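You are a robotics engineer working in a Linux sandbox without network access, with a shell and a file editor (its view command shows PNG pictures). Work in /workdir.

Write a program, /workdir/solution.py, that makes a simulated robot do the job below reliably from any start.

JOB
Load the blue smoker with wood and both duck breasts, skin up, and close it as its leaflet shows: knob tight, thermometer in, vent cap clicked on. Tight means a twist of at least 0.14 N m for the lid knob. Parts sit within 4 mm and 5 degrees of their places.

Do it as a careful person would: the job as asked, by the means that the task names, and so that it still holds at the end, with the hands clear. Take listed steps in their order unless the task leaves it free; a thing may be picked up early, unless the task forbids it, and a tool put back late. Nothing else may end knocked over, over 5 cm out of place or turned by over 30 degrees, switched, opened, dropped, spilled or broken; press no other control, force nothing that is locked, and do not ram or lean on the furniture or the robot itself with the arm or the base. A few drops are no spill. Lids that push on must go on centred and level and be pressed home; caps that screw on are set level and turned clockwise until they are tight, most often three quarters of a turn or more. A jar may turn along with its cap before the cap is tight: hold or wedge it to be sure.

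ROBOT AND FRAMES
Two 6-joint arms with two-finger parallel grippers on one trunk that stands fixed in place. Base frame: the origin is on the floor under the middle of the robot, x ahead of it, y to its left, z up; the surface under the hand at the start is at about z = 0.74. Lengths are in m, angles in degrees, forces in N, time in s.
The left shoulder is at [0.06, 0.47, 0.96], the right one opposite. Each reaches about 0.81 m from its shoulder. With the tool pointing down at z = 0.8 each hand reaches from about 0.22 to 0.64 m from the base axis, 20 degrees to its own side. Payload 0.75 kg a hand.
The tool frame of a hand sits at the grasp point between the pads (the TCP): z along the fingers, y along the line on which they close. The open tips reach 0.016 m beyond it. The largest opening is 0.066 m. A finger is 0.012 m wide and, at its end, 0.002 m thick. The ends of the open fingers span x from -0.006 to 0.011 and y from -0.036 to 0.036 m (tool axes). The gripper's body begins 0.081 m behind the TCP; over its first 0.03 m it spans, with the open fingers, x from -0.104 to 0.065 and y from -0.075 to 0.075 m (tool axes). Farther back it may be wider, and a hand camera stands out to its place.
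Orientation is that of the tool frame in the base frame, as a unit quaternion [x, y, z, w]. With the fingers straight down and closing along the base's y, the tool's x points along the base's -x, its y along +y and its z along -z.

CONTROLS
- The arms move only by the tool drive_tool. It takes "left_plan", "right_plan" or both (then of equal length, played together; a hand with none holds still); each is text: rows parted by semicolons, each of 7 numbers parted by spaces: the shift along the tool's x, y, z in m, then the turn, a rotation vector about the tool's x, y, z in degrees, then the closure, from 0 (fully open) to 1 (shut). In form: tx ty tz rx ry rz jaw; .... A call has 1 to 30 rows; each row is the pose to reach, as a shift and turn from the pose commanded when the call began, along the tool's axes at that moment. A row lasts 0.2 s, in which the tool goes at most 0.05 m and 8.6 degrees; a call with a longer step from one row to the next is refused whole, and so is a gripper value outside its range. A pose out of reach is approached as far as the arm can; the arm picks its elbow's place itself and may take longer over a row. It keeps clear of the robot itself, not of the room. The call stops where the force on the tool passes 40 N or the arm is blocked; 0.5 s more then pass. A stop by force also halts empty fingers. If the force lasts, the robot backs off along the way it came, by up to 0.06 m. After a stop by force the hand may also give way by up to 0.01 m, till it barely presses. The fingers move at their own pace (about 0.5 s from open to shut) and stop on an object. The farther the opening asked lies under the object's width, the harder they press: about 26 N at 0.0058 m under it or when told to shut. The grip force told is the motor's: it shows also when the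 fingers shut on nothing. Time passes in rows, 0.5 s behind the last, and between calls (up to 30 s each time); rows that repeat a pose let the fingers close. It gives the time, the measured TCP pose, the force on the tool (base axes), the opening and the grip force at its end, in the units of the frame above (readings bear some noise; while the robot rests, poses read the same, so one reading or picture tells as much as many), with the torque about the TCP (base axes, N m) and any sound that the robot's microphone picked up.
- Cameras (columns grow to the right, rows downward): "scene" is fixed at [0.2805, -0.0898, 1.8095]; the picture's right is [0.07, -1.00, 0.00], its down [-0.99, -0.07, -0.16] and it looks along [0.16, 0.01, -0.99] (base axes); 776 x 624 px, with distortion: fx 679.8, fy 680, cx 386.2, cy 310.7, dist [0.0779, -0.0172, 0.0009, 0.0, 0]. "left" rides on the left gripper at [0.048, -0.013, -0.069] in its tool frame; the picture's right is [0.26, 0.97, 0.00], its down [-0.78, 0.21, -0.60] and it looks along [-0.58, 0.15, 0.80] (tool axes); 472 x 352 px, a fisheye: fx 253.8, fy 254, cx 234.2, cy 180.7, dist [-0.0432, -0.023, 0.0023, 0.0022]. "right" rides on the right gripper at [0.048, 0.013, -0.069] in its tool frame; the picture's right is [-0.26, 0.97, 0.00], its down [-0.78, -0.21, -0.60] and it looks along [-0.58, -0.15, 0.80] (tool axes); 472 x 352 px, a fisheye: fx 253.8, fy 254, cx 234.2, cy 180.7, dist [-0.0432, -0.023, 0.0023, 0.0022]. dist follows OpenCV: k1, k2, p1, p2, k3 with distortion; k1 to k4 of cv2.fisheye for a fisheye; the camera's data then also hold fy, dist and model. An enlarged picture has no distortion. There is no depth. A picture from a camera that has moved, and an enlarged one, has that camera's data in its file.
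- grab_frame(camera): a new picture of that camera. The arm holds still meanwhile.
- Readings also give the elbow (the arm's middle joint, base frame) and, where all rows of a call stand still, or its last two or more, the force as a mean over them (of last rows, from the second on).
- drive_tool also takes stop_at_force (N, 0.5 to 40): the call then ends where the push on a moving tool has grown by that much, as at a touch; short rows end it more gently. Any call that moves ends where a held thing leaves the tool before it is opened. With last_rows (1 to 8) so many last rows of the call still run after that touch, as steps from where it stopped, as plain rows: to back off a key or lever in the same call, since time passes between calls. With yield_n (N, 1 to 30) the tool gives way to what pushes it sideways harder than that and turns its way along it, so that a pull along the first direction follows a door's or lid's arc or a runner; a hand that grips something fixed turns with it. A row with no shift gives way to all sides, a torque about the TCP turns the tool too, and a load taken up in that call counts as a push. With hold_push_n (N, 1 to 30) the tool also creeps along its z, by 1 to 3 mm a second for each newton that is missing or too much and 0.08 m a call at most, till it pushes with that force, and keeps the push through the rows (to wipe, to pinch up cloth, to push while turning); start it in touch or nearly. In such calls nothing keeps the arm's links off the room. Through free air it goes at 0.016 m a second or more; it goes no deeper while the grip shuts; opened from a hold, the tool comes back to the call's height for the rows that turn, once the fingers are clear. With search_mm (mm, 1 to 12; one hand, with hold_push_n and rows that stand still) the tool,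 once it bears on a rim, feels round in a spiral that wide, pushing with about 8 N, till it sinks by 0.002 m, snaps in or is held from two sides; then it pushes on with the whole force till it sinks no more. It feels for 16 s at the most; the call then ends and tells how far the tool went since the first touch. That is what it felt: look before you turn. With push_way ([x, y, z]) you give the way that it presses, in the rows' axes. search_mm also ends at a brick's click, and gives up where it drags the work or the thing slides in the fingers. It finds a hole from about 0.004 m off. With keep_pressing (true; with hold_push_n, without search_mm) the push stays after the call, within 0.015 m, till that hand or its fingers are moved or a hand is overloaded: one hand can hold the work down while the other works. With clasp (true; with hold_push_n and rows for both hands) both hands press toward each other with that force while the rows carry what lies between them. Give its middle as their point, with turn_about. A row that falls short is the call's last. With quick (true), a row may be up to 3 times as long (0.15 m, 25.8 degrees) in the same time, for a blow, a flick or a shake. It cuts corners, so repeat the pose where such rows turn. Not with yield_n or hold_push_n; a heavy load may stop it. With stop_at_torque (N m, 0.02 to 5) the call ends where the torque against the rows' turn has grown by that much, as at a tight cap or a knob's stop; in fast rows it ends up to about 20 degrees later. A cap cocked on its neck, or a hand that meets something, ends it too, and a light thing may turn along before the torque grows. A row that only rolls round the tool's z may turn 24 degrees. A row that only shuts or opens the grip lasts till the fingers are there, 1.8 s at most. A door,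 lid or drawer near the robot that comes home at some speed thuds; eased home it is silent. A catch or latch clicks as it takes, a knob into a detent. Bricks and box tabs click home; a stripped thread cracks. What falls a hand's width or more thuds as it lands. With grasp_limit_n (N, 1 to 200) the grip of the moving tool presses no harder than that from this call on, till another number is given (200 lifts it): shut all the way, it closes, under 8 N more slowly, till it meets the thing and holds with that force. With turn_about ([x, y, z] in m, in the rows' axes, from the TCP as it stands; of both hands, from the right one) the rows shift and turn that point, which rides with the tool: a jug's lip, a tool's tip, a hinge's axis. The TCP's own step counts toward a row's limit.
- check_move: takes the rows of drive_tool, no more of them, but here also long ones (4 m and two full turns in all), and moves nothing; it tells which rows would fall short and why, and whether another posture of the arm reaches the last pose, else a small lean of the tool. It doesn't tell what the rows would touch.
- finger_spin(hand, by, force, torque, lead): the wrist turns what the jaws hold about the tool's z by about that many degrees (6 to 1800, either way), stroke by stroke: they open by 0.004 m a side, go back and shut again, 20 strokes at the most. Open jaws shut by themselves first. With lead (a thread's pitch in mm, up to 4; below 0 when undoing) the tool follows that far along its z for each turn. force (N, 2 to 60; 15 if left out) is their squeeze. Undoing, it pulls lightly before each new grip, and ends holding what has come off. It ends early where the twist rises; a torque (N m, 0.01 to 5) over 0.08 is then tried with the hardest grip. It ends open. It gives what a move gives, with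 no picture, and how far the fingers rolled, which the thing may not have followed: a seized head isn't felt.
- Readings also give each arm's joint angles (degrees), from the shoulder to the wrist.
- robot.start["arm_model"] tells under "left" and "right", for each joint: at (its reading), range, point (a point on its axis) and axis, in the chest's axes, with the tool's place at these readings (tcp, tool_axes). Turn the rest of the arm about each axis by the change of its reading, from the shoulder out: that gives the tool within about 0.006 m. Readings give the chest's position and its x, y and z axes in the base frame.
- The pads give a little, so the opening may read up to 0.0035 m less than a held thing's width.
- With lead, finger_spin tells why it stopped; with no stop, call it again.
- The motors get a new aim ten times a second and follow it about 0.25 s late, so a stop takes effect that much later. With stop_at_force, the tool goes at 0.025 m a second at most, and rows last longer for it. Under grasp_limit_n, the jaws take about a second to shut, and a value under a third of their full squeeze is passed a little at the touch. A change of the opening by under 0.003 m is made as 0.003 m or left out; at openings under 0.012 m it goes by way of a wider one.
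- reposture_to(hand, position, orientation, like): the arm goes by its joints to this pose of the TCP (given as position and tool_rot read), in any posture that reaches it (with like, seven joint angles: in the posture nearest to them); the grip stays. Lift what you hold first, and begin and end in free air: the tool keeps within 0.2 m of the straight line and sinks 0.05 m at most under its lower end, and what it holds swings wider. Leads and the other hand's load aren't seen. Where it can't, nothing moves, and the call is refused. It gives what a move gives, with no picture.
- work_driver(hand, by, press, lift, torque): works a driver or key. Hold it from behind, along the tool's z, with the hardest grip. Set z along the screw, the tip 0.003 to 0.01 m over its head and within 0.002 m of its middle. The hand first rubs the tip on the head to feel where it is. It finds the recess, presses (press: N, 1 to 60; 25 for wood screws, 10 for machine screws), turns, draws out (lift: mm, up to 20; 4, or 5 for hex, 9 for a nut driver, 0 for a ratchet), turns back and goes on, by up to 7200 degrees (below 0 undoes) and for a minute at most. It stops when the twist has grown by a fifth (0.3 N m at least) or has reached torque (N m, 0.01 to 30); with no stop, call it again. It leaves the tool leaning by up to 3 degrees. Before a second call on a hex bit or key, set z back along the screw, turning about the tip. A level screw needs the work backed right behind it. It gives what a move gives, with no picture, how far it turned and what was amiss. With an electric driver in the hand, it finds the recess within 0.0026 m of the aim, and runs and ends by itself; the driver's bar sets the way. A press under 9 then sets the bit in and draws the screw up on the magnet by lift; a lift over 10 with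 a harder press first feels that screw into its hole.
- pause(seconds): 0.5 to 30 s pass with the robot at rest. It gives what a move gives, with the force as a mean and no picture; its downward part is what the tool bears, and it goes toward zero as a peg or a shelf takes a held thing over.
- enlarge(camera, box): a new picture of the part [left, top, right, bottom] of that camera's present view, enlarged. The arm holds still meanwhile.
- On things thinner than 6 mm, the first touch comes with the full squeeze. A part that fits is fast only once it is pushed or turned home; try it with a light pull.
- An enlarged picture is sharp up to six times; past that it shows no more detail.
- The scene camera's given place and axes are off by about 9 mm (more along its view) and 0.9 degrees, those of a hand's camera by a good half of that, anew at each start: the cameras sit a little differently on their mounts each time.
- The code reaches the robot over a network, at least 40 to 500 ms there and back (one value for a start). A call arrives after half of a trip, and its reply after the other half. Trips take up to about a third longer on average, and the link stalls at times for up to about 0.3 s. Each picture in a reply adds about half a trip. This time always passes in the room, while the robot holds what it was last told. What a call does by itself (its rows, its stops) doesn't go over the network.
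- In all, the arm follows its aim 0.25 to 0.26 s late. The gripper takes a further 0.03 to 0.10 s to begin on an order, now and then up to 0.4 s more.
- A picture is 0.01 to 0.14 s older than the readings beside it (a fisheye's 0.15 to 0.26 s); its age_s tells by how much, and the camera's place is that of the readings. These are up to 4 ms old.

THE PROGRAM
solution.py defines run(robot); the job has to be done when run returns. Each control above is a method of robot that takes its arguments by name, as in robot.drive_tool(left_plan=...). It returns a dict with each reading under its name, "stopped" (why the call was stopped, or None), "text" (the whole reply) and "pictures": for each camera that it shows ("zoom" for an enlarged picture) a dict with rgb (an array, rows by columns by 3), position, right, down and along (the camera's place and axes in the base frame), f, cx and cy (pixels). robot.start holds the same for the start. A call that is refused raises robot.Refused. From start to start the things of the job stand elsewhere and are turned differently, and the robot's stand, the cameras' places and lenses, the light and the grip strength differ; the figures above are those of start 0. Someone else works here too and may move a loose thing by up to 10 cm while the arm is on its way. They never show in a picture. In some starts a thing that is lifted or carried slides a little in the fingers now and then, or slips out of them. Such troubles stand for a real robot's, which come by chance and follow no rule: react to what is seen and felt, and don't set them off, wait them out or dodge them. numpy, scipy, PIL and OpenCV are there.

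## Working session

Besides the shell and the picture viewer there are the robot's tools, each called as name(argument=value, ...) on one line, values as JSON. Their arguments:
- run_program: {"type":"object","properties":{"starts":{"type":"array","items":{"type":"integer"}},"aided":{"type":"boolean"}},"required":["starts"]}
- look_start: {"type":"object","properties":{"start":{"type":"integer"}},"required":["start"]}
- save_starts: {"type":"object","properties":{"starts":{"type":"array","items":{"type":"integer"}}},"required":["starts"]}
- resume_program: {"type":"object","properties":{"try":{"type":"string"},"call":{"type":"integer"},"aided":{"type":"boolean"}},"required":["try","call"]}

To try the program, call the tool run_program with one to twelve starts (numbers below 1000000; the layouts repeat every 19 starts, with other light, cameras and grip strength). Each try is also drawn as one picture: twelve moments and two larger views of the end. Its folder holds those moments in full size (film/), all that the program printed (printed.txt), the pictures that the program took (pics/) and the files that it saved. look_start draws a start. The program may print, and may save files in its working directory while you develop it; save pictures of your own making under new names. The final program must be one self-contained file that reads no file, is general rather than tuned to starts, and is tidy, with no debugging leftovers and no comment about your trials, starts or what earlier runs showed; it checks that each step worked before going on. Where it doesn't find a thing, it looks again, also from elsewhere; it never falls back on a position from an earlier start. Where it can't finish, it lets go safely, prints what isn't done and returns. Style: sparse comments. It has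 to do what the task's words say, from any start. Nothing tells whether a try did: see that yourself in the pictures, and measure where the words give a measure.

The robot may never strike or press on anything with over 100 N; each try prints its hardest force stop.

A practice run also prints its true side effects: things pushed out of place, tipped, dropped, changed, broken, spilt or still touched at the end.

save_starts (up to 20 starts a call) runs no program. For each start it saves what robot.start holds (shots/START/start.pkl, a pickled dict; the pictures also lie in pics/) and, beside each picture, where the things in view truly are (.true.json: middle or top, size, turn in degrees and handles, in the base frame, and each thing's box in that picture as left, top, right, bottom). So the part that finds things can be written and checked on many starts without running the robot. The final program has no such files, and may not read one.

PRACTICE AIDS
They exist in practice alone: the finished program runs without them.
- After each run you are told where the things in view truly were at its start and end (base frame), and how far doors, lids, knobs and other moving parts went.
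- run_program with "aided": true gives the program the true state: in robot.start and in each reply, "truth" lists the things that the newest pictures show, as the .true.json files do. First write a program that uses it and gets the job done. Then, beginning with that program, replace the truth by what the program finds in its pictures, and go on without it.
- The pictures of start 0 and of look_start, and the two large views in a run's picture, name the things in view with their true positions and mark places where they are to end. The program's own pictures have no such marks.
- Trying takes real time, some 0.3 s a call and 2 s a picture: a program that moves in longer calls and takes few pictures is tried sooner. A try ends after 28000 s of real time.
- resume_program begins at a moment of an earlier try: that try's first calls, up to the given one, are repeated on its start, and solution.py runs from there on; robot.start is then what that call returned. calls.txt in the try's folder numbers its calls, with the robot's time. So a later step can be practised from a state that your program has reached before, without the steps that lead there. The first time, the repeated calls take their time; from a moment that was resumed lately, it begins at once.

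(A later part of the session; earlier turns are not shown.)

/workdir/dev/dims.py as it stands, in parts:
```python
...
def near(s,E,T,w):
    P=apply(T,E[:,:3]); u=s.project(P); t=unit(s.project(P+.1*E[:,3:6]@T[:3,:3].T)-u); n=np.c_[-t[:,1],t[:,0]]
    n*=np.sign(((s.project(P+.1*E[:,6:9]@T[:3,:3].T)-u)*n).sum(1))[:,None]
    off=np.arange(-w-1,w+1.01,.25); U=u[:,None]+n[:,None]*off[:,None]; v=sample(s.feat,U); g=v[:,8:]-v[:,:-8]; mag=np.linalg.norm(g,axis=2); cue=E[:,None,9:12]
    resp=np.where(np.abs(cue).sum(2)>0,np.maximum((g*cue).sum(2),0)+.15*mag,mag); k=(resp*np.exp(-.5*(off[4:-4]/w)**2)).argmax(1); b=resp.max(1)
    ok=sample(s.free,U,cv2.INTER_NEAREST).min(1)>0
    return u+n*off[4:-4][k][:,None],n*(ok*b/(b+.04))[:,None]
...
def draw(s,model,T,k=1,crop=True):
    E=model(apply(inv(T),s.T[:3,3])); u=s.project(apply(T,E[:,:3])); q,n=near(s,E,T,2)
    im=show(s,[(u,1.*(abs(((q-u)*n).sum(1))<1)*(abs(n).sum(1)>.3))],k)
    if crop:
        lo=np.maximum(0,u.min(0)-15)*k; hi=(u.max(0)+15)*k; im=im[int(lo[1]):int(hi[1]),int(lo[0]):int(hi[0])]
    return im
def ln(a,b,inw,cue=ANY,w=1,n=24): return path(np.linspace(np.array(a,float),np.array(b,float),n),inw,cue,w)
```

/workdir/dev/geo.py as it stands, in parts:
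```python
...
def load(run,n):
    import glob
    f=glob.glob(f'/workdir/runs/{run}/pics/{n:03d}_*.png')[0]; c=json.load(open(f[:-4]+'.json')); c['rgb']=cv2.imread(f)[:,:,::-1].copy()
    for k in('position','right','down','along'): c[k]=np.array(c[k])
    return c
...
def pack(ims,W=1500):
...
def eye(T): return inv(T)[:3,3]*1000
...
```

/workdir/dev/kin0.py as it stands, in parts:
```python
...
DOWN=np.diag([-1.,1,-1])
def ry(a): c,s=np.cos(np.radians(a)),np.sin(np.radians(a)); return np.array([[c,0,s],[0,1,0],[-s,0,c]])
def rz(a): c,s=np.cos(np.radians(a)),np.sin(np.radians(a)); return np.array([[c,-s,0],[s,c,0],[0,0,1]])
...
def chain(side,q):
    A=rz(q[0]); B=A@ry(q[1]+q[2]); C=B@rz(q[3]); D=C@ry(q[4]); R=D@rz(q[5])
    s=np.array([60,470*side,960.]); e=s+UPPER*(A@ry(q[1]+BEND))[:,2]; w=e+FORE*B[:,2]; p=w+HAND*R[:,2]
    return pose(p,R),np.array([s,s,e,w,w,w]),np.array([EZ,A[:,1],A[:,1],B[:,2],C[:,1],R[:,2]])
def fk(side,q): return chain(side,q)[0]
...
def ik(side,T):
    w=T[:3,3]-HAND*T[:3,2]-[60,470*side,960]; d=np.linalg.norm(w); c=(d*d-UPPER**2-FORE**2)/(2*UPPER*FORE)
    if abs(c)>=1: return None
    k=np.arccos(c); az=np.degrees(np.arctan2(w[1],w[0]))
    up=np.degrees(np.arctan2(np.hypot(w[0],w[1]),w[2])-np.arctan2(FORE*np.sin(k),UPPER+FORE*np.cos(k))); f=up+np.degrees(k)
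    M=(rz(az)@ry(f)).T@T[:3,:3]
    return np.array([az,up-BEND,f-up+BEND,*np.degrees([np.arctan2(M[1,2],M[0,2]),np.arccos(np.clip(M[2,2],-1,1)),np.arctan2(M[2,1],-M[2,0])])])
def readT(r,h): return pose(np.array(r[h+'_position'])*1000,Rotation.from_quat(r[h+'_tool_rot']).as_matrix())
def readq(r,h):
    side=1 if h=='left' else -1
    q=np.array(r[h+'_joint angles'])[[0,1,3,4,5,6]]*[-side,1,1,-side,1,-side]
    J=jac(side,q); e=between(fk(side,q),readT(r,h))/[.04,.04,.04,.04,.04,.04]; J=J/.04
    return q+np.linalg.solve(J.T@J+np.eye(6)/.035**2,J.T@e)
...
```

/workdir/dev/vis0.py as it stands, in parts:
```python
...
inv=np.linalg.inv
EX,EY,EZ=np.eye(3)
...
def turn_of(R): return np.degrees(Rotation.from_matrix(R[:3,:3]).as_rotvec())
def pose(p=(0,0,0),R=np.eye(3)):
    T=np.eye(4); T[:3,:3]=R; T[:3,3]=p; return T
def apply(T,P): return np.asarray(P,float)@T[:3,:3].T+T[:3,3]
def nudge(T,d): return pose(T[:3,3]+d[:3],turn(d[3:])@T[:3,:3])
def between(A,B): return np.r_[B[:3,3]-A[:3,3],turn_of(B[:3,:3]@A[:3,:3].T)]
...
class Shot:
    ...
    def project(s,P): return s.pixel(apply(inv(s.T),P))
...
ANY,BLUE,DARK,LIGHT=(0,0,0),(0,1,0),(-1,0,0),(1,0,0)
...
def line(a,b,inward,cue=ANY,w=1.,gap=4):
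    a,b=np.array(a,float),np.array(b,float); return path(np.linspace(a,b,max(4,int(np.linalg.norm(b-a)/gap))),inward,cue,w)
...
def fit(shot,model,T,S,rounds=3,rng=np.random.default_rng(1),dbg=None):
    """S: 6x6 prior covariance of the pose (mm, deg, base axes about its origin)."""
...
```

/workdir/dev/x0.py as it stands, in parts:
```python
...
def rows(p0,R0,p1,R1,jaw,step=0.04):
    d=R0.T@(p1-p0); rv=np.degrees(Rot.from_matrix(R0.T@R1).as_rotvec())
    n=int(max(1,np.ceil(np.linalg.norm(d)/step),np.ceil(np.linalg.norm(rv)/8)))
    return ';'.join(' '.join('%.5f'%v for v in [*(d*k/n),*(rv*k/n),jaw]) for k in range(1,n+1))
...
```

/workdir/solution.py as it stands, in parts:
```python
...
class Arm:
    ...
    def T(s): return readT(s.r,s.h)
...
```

```bash
cd /workdir/dev && cat > arm0.py <<'EOF'
import pickle
np.set_printoptions(precision=1,suppress=True,linewidth=170)
class Arm:
    def __init__(s,robot,h,log):
        s.robot,s.h,s.log=robot,h,log; s.side=1 if h=='left' else -1; s.r=robot.start; s.qc=None; s.jaw=0
    @property
    def q(s): return readq(s.r,s.h)
    def repost(s,T):
        s.r=s.robot.reposture_to(hand=s.h,position=list(T[:3,3]/1000),orientation=list(Rotation.from_matrix(T[:3,:3]).as_quat())); s.qc=ik(s.side,T); s.log.append(('repost',s.h,s.qc,s.r))
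    def park(s): s.repost(pose([50,s.side*200,1030],rz(-s.side*90)@DOWN))
    def play(s,Q,jaw=None,**kw):
        if jaw is not None: s.jaw=jaw
        for i in range(0,len(Q),30):
            B=inv(fk(s.side,s.qc)); rows=[]
            for q in Q[i:i+30]:
                D=B@fk(s.side,q); rv=turn_of(D); rows.append([*D[:3,3]/1000,*rv,s.jaw])
            s.r=s.robot.drive_tool(**{s.h+'_plan':';'.join(' '.join('%.6f'%v for v in r) for r in rows)},**kw)
            prev=s.qc; s.qc=Q[i:i+30][-1].copy(); s.log.append(('go',s.h,s.qc,s.r,prev))
            if 'out of reach' in s.r['text'] or s.r['stopped']: print('!!',s.r['stopped'],[l for l in s.r['text'].split('\n') if 'reach' in l])
    def jmove(s,q,hold=0,**kw):
        n=1
        while True:
            Q=np.linspace(s.qc,q,n+1); T=[fk(s.side,x) for x in Q]; d=np.array([between(a,b) for a,b in zip(T,T[1:])])
            if np.linalg.norm(d[:,:3],axis=1).max()<40 and np.linalg.norm(d[:,3:],axis=1).max()<8.3: break
            n+=1
        for i in range(0,n,20): s.play(list(Q[1+i:21+i])+[q]*(hold if i+20>=n else 0),**kw)
    def snap(s,cam=None):
        r=s.robot.grab_frame(camera=cam or s.h); s.log.append(('snap',s.h,s.qc,r)); return r
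    def zoom(s,box,cam=None):
        r=s.robot.enlarge(camera=cam or s.h,box=box); s.log.append(('zoom',s.h,s.qc,r)); return r
def thing(r,name): return [t for t in r['truth'] if t['name']==name]
def scene_zooms(L,names):
    r=L.snap('scene'); sh=Shot(r['pictures']['scene'])
    for t in r['truth']:
        if t['name'] in names:
            S=np.array([[a,b,d] for a in(-1,1) for b in(-1,1) for d in(-1,1)])*(np.array(t['size'])/2+.012)
            u=sh.project((S@rz(t['yaw']).T+t['centre'])*1000); lo,hi=u.min(0),u.max(0); m=(lo+hi)/2; w=max(65,(hi-lo)[0]/2,(hi-lo)[1]/2*776/624); w=np.array([w,w*624/776])
            m=np.clip(m,w,np.array([776,624])-w); L.zoom([int(v) for v in [*(m-w),*(m+w)]],'scene'); L.log[-1]+=(t,)
    return r
EOF
cat > x3.py <<'EOF'
def run(robot):
    log=[('start',None,None,robot.start)]
    L,R=Arm(robot,'left',log),Arm(robot,'right',log); rng=np.random.default_rng(0)
    try:
        L.park();R.park()
        r=scene_zooms(L,('smoker pan','smoker lid','drip guard','wire smoker grid'))
        py=thing(r,'smoker pan')[0]['centre'][1]*1000
        for A in (L,R):
            A.repost(pose([400,A.side*250,1000],DOWN)); n=0
            while n<26:
                p=np.array([rng.uniform(330,620),rng.uniform(-100,400) if A.side>0 else rng.uniform(-400,100),rng.uniform(870,950)])
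                az=np.degrees(np.arctan2(p[1]-470*A.side,p[0]-60)); tilt=rng.choice([0,0,15,30])
                Rm=rz(az)@ry(-tilt)@rz(-az)@rz(rng.uniform(-150,150))@DOWN; T=pose(p,Rm); q=ik(A.side,T)
                if q is None or q[2]<30 or abs(q[5])>160 or q[4]<25: continue
                cam=apply(T,[48,0,-69]); v=Rm@[-.4,0,.9]; hit=cam+v*(770-cam[2])/v[2]
                if not(520<hit[0]<660 and py-330<hit[1]<py+200): continue
                if min(fk(A.side,x)[2,3] for x in np.linspace(A.qc,q,10))<865: continue
                A.jmove(q,hold=2); A.snap(); n+=1
            for jaw in (.25,.5,.75,1,0):
                A.jmove(A.qc,hold=4,jaw=jaw); A.snap()
            A.repost(pose([400,A.side*250,1000],DOWN)); A.park()
    finally:
        pickle.dump(log,open('log.pkl','wb'))
EOF
cat > mk.sh <<'EOF'
#!/bin/bash
cd /workdir/dev; cat "$@" | grep -v -E '^from (vis0|kin0|arm0) import' > ../solution.py
EOF
chmod +x mk.sh; ./mk.sh vis0.py kin0.py arm0.py x3.py
```

```text
(no output)
```

run_program(starts=[3,8], aided=true)

```text
start 3: the program ran to its end; ended at 212 s after 140 calls; force stops 0; side effects: none; picture: runs/009_start3/film.png
truly, at the start (base frame, m): smoker pan middle [0.587, 0.066, 0.771], turned -88.0 degrees; cherry wood block middle [0.383, -0.21, 0.748], turned -95.0 degrees; cherry wood block middle [0.33, -0.076, 0.748], turned -69.0 degrees; cherry wood block middle [0.439, -0.209, 0.748], turned 155.0 degrees; drip guard middle [0.583, -0.099, 0.758], turned -91.0 degrees; wire smoker grid middle [0.599, -0.25, 0.755], turned -88.0 degrees; cured duck breast middle [0.394, 0.267, 0.761], turned -85.0 degrees; cured duck breast middle [0.412, 0.125, 0.761], turned -81.0 degrees; smoker lid middle [0.591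, 0.262, 0.766], turned -96.0 degrees; lid thermometer middle [0.441, -0.072, 0.772], turned -107.0 degrees; lid knob middle [0.294, -0.327, 0.754], turned 175.0 degrees; vent cap middle [0.429, -0.11, 0.788], turned 73.0 degrees; thermometer stand middle [0.436, -0.089, 0.76], turned -107.0 degrees; smoked duck chunk middle [0.449, -0.374, 0.762], turned 99.0 degrees; smoked duck chunk middle [0.523, -0.374, 0.762], turned 90.0 degrees; narrow meat board middle [0.403, 0.196, 0.744], turned -83.0 degrees
truly, at the end (base frame, m): smoker pan middle [0.587, 0.066, 0.771], turned -88.0 degrees; cherry wood block middle [0.383, -0.21, 0.748], turned -95.0 degrees; cherry wood block middle [0.33, -0.076, 0.748], turned -69.0 degrees; cherry wood block middle [0.439, -0.209, 0.748], turned 155.0 degrees; drip guard middle [0.583, -0.099, 0.758], turned -91.0 degrees; wire smoker grid middle [0.599, -0.25, 0.755], turned -88.0 degrees; cured duck breast middle [0.394, 0.267, 0.761], turned -85.0 degrees; cured duck breast middle [0.412, 0.125, 0.761], turned -81.0 degrees; smoker lid middle [0.591, 0.262, 0.766], turned -96.0 degrees; lid thermometer middle [0.441, -0.072, 0.772], turned -107.0 degrees; lid knob middle [0.294, -0.327, 0.754], turned 175.0 degrees; vent cap middle [0.429, -0.11, 0.788], turned 73.0 degrees; narrow meat board middle [0.403, 0.196, 0.744], turned -83.0 degrees

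start 8: the program ran to its end; ended at 250 s after 146 calls; force stops 0; side effects: none; picture: runs/009_start8/film.png
truly, at the start (base frame, m): smoker pan middle [0.586, -0.045, 0.771], turned -91.0 degrees; cherry wood block middle [0.399, -0.071, 0.748], turned 2.0 degrees; cherry wood block middle [0.344, -0.223, 0.748], turned 157.0 degrees; cherry wood block middle [0.325, -0.124, 0.748], turned 43.0 degrees; drip guard middle [0.593, -0.188, 0.758], turned -90.0 degrees; wire smoker grid middle [0.592, -0.342, 0.755], turned -84.0 degrees; cured duck breast middle [0.416, 0.175, 0.761], turned -93.0 degrees; cured duck breast middle [0.414, 0.031, 0.761], turned -89.0 degrees; smoker lid middle [0.596, 0.12, 0.766], turned -89.0 degrees; lid thermometer middle [0.449, -0.158, 0.772], turned -97.0 degrees; lid knob middle [0.337, -0.286, 0.754], turned -13.0 degrees; vent cap middle [0.444, -0.198, 0.788], turned 83.0 degrees; thermometer stand middle [0.447, -0.176, 0.76], turned -97.0 degrees; narrow meat board middle [0.415, 0.103, 0.744], turned -91.0 degrees; smoked duck chunk middle [0.449, -0.474, 0.762], turned 99.0 degrees; smoked duck chunk middle [0.523, -0.474, 0.762], turned 90.0 degrees
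truly, at the end (base frame, m): smoker pan middle [0.586, -0.045, 0.771], turned -91.0 degrees; cherry wood block middle [0.399, -0.071, 0.748], turned 2.0 degrees; cherry wood block middle [0.344, -0.223, 0.748], turned 157.0 degrees; cherry wood block middle [0.325, -0.124, 0.748], turned 43.0 degrees; drip guard middle [0.593, -0.188, 0.758], turned -90.0 degrees; wire smoker grid middle [0.592, -0.342, 0.755], turned -84.0 degrees; cured duck breast middle [0.416, 0.175, 0.761], turned -93.0 degrees; cured duck breast middle [0.414, 0.031, 0.761], turned -89.0 degrees; smoker lid middle [0.596, 0.12, 0.766], turned -89.0 degrees; lid thermometer middle [0.449, -0.158, 0.772], turned -97.0 degrees; lid knob middle [0.337, -0.286, 0.754], turned -13.0 degrees; vent cap middle [0.444, -0.198, 0.788], turned 83.0 degrees
```

```bash
cd /workdir/dev
cat > a4.py <<'EOF'
from kin0 import *
import pickle
np.set_printoptions(precision=2,suppress=True,linewidth=170)
def grav(side,q):
    T,P,A=chain(side,q); e,w=P[2],P[3]; z=T[:3,2]
    pts=[(P[1]*.3+e*.7,1),((e+w)/2,2),(w,4),(w+80*z,5),(w+80*z-60*T[:3,0],5)]
    G=np.zeros((6,len(pts)))
    for i,(p,last) in enumerate(pts):
        for j in range(last+1): G[j,i]=np.cross(p-P[j],-EZ)@A[j]/1000
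    return G
for run in ('009_start3','009_start8'):
    log=pickle.load(open(f'/workdir/runs/{run}/log.pkl','rb'))
    for h,side in (('left',1),('right',-1)):
        D=[];S=[];G=[];Dl=[]
        for i,e in enumerate(log[:-1]):
            if e[0]=='go' and e[1]==h and log[i+1][0]=='snap' and abs(e[2]-e[4]).max()>1:
                q=readq(e[3],h); D.append(q-e[2]); Dl.append(e[2]-e[4]); G.append(grav(side,q)@[.8,.7,.4,.7,.1])
        D,Dl,G=np.array(D),np.array(Dl),np.array(G); print(run,h)
        for j in range(6):
            ok=abs(Dl[:,j])>[1,4,3,1,1.5,1.5][j]; s=np.sign(Dl[ok,j]); g=G[ok,j]
            A=np.c_[0*s+1,s,g,s*abs(g)] if j in(1,2) else np.c_[0*s+1,s,g] if j in (3,4) else np.c_[0*s+1,s]
            x=np.linalg.lstsq(A,D[ok,j],rcond=None)[0]; print('  j',j,ok.sum(),x,'res %.2f'%np.std(A@x-D[ok,j]),'g',g.min().round(2),g.max().round(2))
EOF
python3 a4.py
```

```text
009_start3 left
  j 0 23 [-0.06 -0.11] res 0.13 g 0.0 0.0
  j 1 21 [ 0.18 -0.54  1.37 -0.69] res 0.21 g 0.75 1.19
  j 2 23 [ 2.89 -3.86 -5.3   7.46] res 0.40 g 0.42 0.5
numpy/_core/_methods.py:222: RuntimeWarning: Degrees of freedom <= 0 for slice
  ret = _var(a, axis=axis, dtype=dtype, out=out, ddof=ddof,
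numpy/_core/_methods.py:180: RuntimeWarning: invalid value encountered in divide
  arrmean = um.true_divide(arrmean, div, out=arrmean,
numpy/_core/_methods.py:214: RuntimeWarning: invalid value encountered in scalar divide
  ret = ret.dtype.type(ret / rcount)
Traceback (most recent call last):
  File "/workdir/dev/a4.py", line 22, in <module>
    x=np.linalg.lstsq(A,D[ok,j],rcond=None)[0]; print('  j',j,ok.sum(),x,'res %.2f'%np.std(A@x-D[ok,j]),'g',g.min().round(2),g.max().round(2))
                                                                                                            ~~~~~^^
ValueError: zero-size array to reduction operation minimum which has no identity
```

```bash
cd /workdir/dev && python3 - <<'EOF'
s=open('a4.py').read()
a=s.index("        for j in range(6):\n            ok")
s=s[:a]+'''        o=''
        for j in (0,1,2,4,5):
            ok=abs(Dl[:,j])>[1,4,3,1,1.5,1.5][j]; s=np.sign(Dl[:,j])
            o+=' j%d +:%.2f(%.2f) -:%.2f(%.2f)'%(j,D[ok&(s>0),j].mean(),D[ok&(s>0),j].std(),D[ok&(s<0),j].mean(),D[ok&(s<0),j].std())
        print(o,'j3',D[:,3].mean().round(2),D[:,3].std().round(2))
        ALL.append((D,Dl,G))
from PIL import Image, ImageDraw
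im=Image.new('RGB',(1500,400),'white'); d=ImageDraw.Draw(im)
for n,(D,Dl,G) in enumerate(ALL):
    for k,j in enumerate((1,2,4)):
        for a,b,g in zip(D[:,j],Dl[:,j],G[:,j]):
            x=k*500+250+np.clip(b,-48,48)*5; y=280-a*70; d.ellipse([x-3,y-3,x+3,y+3],fill=['red','orange','blue','green'][n]); d.text((x+3,y-4),'%.1f'%g if j==1 else '',fill='gray')
for v in range(-1,4): d.line([0,280-v*70,1500,280-v*70],fill='lightgray'); d.text((0,280-v*70),str(v),fill='black')
im.save('v.png')
'''
s=s.replace("for run in","ALL=[]\nfor run in")
open('a4.py','w').write(s)
EOF
python3 a4.py
```

```text
009_start3 left
 j0 +:-0.16(0.12) -:0.05(0.13) j1 +:0.37(0.23) -:2.82(0.33) j2 +:0.01(0.27) -:0.76(0.54) j4 +:-0.24(0.32) -:0.37(0.24) j5 +:-0.36(0.30) -:0.24(0.31) j3 0.05 0.2
009_start3 right
 j0 +:-0.22(0.09) -:0.09(0.11) j1 +:0.32(0.15) -:2.54(0.35) j2 +:-0.08(0.35) -:0.86(0.41) j4 +:-0.21(0.29) -:0.33(0.29) j5 +:-0.43(0.26) -:0.19(0.26) j3 0.12 0.16
009_start8 left
 j0 +:-0.09(0.10) -:0.14(0.06) j1 +:0.35(0.26) -:2.85(0.23) j2 +:-0.08(0.10) -:0.74(0.37) j4 +:-0.07(0.24) -:0.32(0.18) j5 +:-0.26(0.26) -:0.27(0.19) j3 -0.01 0.18
009_start8 right
 j0 +:-0.10(0.07) -:0.14(0.07) j1 +:0.41(0.19) -:2.29(0.33) j2 +:-0.06(0.14) -:0.76(0.34) j4 +:-0.25(0.28) -:0.31(0.15) j5 +:-0.21(0.26) -:0.29(0.23) j3 -0.04 0.14
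```

View /workdir/dev/v.png

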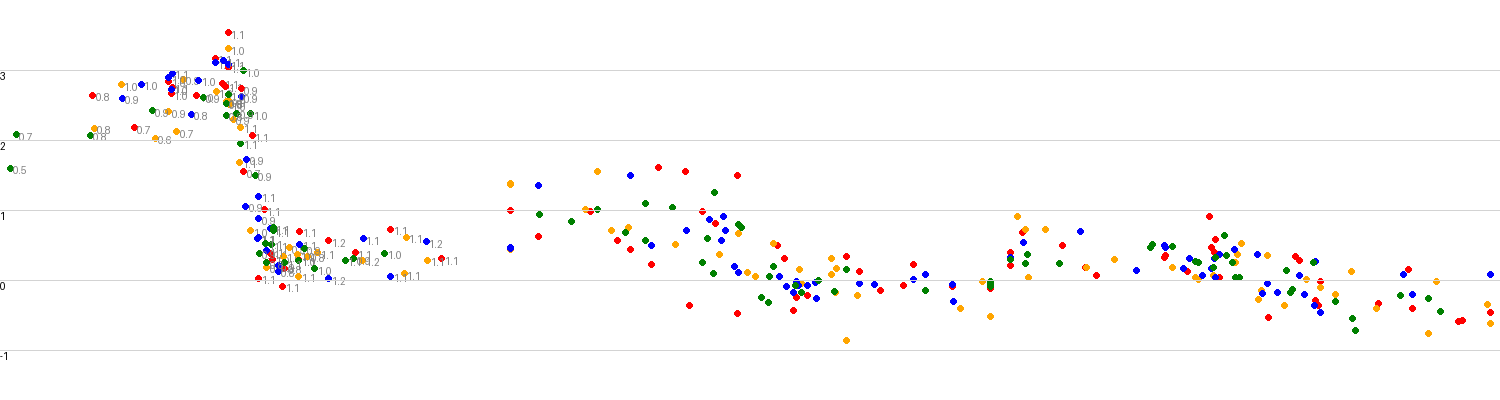

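```bash
cd /workdir/dev
cat > f1.py <<'EOF'
from kin0 import *
import pickle
from geo import pack
ims=[]
log=pickle.load(open('/workdir/runs/009_start3/log.pkl','rb'))
for h in('left','right'):
    idx=[i for i,e in enumerate(log) if e[0]=='snap' and h in e[3]['pictures']][-5:]
    for i in idx:
        print(h,i,log[i-1][3][h+'_gripper_width'])
    for i in ((idx[4],idx[1],idx[2]) if h=='left' else (idx[4],)):
        s=Shot(log[i][3]['pictures'][h]); im=cv2.resize((255*(s.rgb[:,:,::-1]/255)**.5).astype('u1'),None,fx=1.55,fy=1.55,interpolation=cv2.INTER_CUBIC)
        T=readT(log[i-1][3],h); w=log[i-1][3][h+'_gripper_width']*500
        if i==idx[4]: print(np.round(inv(T)@s.T,4))
        for y in(-w,w):
            for x in(-6,6):
                for z in (16,0,-20):
                    u=s.project(apply(T,[x,y,z])); cv2.circle(im,tuple(int(a) for a in (u+.5)*1.55),2,(0,255,0) if x>0 else (0,0,255),-1)
        ims.append(im)
pack(ims)
EOF
python3 f1.py
```

```text
left 63 0.05
left 65 0.0331
left 67 0.0158
left 69 0.0
left 71 0.0659
[[  0.254   -0.7755  -0.578   48.129 ]
 [  0.9672   0.2026   0.1533 -13.0232]
 [ -0.0018  -0.598    0.8015 -70.1099]
 [  0.       0.       0.       1.    ]]
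right 130 0.05
right 132 0.0331
right 134 0.0158
right 136 0.0
right 138 0.0659
[[ -0.2566  -0.7753  -0.5771  48.3295]
 [  0.9665  -0.2068  -0.152   12.9153]
 [ -0.0015  -0.5968   0.8024 -69.8726]
 [  0.       0.       0.       1.    ]]
```

View /workdir/dev/v.png

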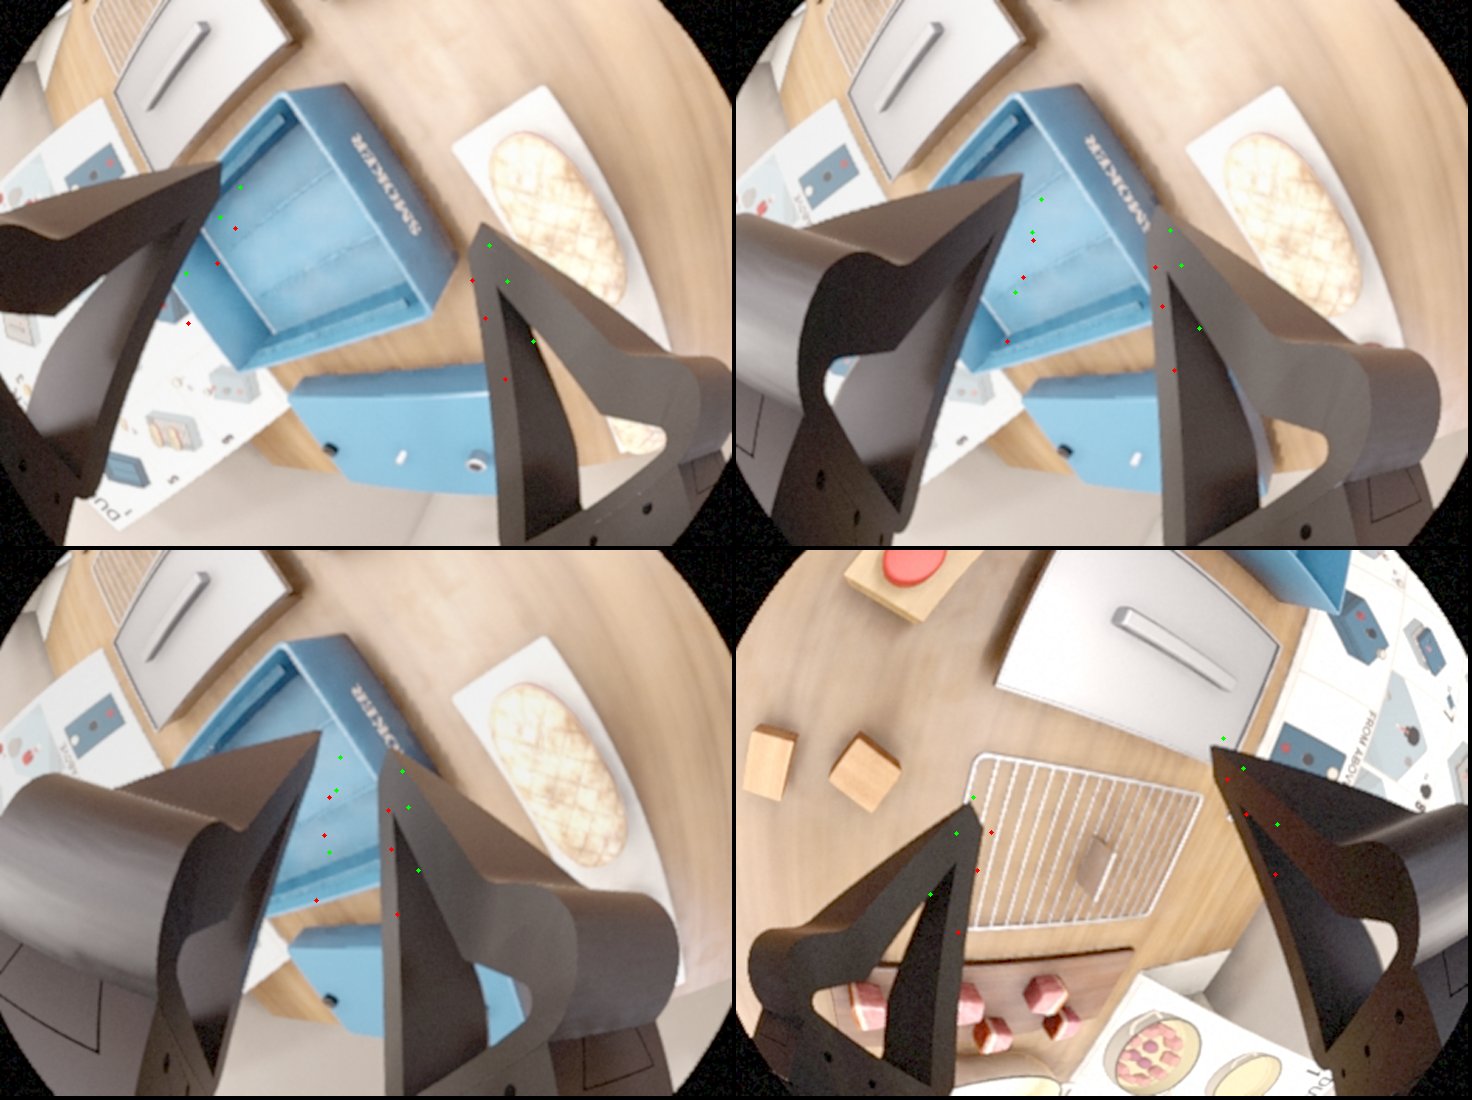

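```bash
cd /workdir/dev && cat > f2.py <<'EOF'
from dims import *
from kin0 import *
def fm(w,D):
    E=[]
    for s in(-1,1):
        y=s*w/2; o=s*EY
        E+=[ln([D['x0']+1.5,y,D['zt']],[D['x1']-1.5,y,D['zt']],o-EZ,DARK,2,n=8)]
        E+=[ln([D['x0']-D['s1']*2,y,14],[D['x0']-D['s1']*56,y,-40],o,DARK,1,n=24)]
        a=np.array([D['x1'],y+s*D['th'],16]); d=np.array([D['sx'],s*D['sy'],-1])
        E+=[ln(a+2*d,a+30*d,-EX,DARK,1,n=20)]
    return np.vstack(E)
D=dict(x0=-6,x1=6,zt=16,s1=.08,th=2,sx=.15,sy=.5)
G=[]
for run in('009_start3','009_start8'):
    log=pickle.load(open(f'/workdir/runs/{run}/log.pkl','rb'))
    for h in('left','right'):
        idx=[i for i,e in enumerate(log) if e[0]=='snap' and h in e[3]['pictures']][-5:]
        G.append([(Shot(log[i][3]['pictures'][h]),log[i-1][3][h+'_gripper_width']*1000,readT(log[i-1][3],h),h) for i in (idx[4],idx[0],idx[1])])
for s in range(19):
    r=pickle.load(open(f'/workdir/shots/{s}/start.pkl','rb'))
    for h in('left','right'): G.append([(Shot(r['pictures'][h]),r[h+'_gripper_width']*1000,readT(r,h),h)])
M={h:[] for h in('left','right')}
for g in G:
    for s,w,T,h in g: M[h].append(inv(T)@s.T)
for h in M:
    m=np.mean(M[h],0); u,_,v=np.linalg.svd(m[:3,:3]); M[h]=pose(m[:3,3],u@v); print(h,np.round(M[h][:3],4).tolist())
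for g in G:
    for s,w,T,h in g: s.T=M[h]
P=[np.eye(4)]*len(G)
for rep in range(3):
    Q=[]
    for i,g in enumerate(G):
        s,w,_,h=g[0]; P[i],I,q=fit(s,lambda e:fm(w,D),np.eye(4),np.diag([3.5,3.5,3.5,.3,.3,.3])**2,rounds=4); Q.append(q)
    free=['x0','x1','s1','th','sx','sy']
    for win in (6,3,2):
        obs=[[near(s,fm(w,D),T,win) for s,w,_,h in g] for g,T in zip(G,P)]; N=6*len(G); x=np.r_[np.zeros(N),[D[k] for k in free]]
        def res(i,v,dd):
            T=nudge(P[i],v); d=between(M[G[i][0][3]],inv(T)@M[G[i][0][3]])
            return np.concatenate([((s.project(apply(T,fm(w,dd)[:,:3]))-q)*n).sum(1) for (s,w,_,h),(q,n) in zip(G[i],obs[i])]+[d/[3,3,3,.3,.3,.3]*.5])
        for it in range(4):
            H=np.eye(len(x))*1e-6; b=np.zeros(len(x))
            for i in range(len(G)):
                ix=np.r_[6*i+np.arange(6),N+np.arange(len(free))]; f=lambda v:res(i,v[:6],{**D,**dict(zip(free,v[6:]))})
                r=f(x[ix]); J=np.stack([(f(x[ix]+d*1e-3)-r)*1e3 for d in np.eye(len(ix))],1); w=1/(1+(r/(win/4))**2); w[-6:]=1
                H[np.ix_(ix,ix)]+=J.T@(J*w[:,None]); b[ix]+=J.T@(w*r)
            x-=np.linalg.solve(H,b)
        P=[nudge(T,x[6*i:6*i+6]) for i,T in enumerate(P)]; D.update(zip(free,x[N:]))
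    print({k:round(float(v),3) for k,v in D.items()},np.percentile(Q,[0,10,50]))
d=np.array([between(M[g[0][3]],inv(T)@M[g[0][3]]) for g,T in zip(G,P)]); print(d[:4],d.mean(0),d.std(0))
pickle.dump((M,P[:4],D),open('mount.pkl','wb'))
pack([draw(s,lambda e:fm(w,D),P[i],1,False) for i in(0,3) for s,w,_,h in G[i]])
EOF
python3 f2.py
```

```text
left [[0.2561, -0.7755, -0.5771, 47.7737], [0.9666, 0.2055, 0.1528, -12.6089], [0.0001, -0.597, 0.8023, -70.3489]]
right [[-0.256, -0.7757, -0.5769, 47.7222], [0.9667, -0.2054, -0.1528, 12.7168], [-0.0, -0.5968, 0.8024, -69.8006]]
{'x0': -2.11, 'x1': 8.415, 'zt': 16.0, 's1': 0.168, 'th': -1.281, 'sx': 0.242, 'sy': 0.31} [0.32 0.54 0.64]
{'x0': -1.957, 'x1': 8.447, 'zt': 16.0, 's1': 0.172, 'th': -1.219, 'sx': 0.247, 'sy': 0.297} [0.38 0.56 0.74]
{'x0': -1.958, 'x1': 8.475, 'zt': 16.0, 's1': 0.172, 'th': -1.315, 'sx': 0.246, 'sy': 0.3} [0.39 0.57 0.72]
[[-3.64  6.39  0.65  0.71 -0.15  0.18]
 [ 3.88  0.08 -3.34 -1.65  0.58 -0.57]
 [ 0.66  4.82 -1.85  1.04  0.81 -0.09]
 [-1.41 -2.83  3.24 -0.83  0.29  0.1 ]] [-0.    0.25 -0.47 -0.09 -0.01 -0.05] [3.95 3.84 4.33 1.3  0.46 0.38]
```

View /workdir/dev/v.png

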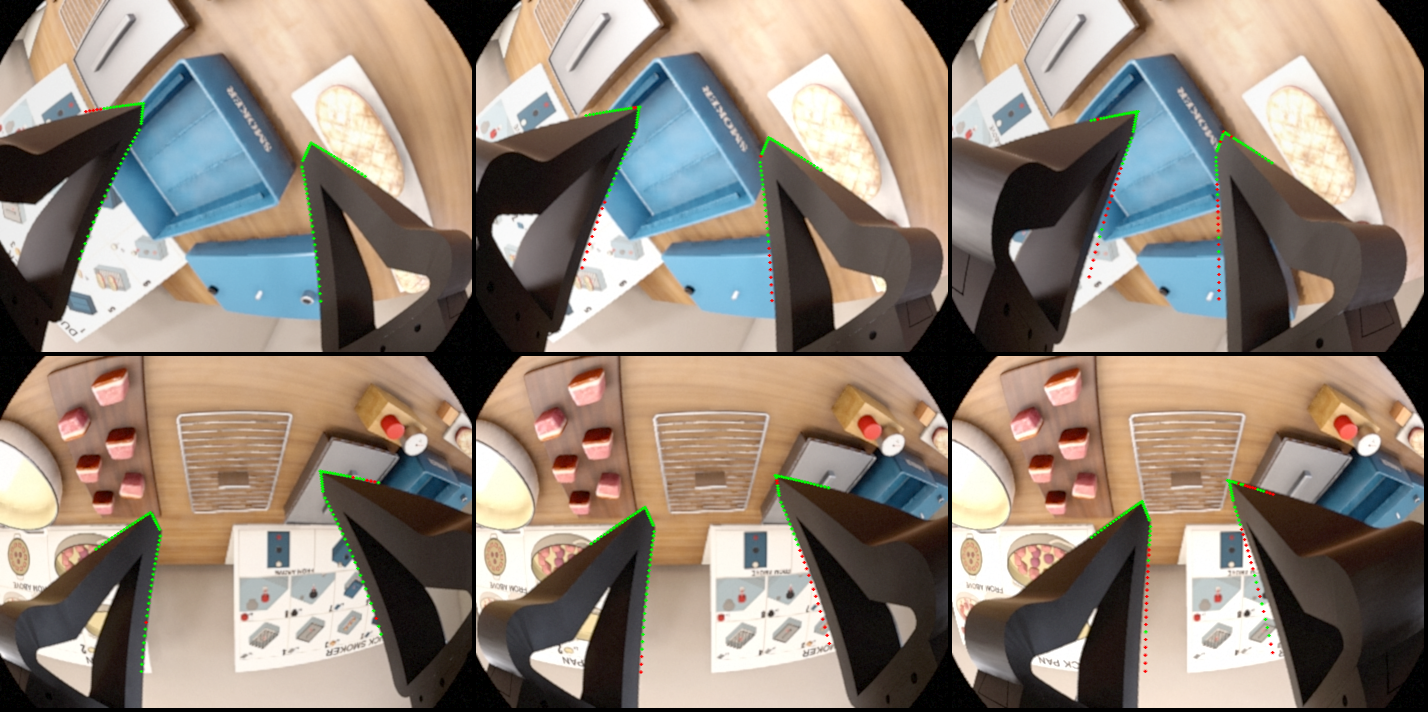

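```bash
cd /workdir; ls dev runs; wc -l dev/*.py
```

```text
dev:
a1.py
a2.py
a3.py
a4.py
arm0.py
base.py
cal0.pkl
dims.py
f1.py
f2.py
g1.py
g2.py
g3.py
g4.py
geo.py
kin0.py
lay.py
leaf.py
m0.png
m1.png
m2.png
m3.png
mk.sh
mont.py
mount.pkl
panT.pkl
sheet.py
v.png
v1.png
vis0.py
x0.py
x1.py
x2.py
x3.py

runs:
002_start0
003_start2
004_start4
005_start15
006_start15
006_start3
007_start3
008_start2
008_start4
008_start6
008_start9
009_start3
009_start8
    9 dev/a1.py
   26 dev/a2.py
   13 dev/a3.py
   33 dev/a4.py
   39 dev/arm0.py
   77 dev/base.py
   47 dev/dims.py
   19 dev/f1.py
   51 dev/f2.py
   14 dev/g1.py
   14 dev/g2.py
   34 dev/g3.py
   35 dev/g4.py
   91 dev/geo.py
   27 dev/kin0.py
   15 dev/lay.py
   59 dev/leaf.py
   15 dev/mont.py
   14 dev/sheet.py
  106 dev/vis0.py
   36 dev/x0.py
   21 dev/x1.py
   16 dev/x2.py
   23 dev/x3.py
  834 total
```

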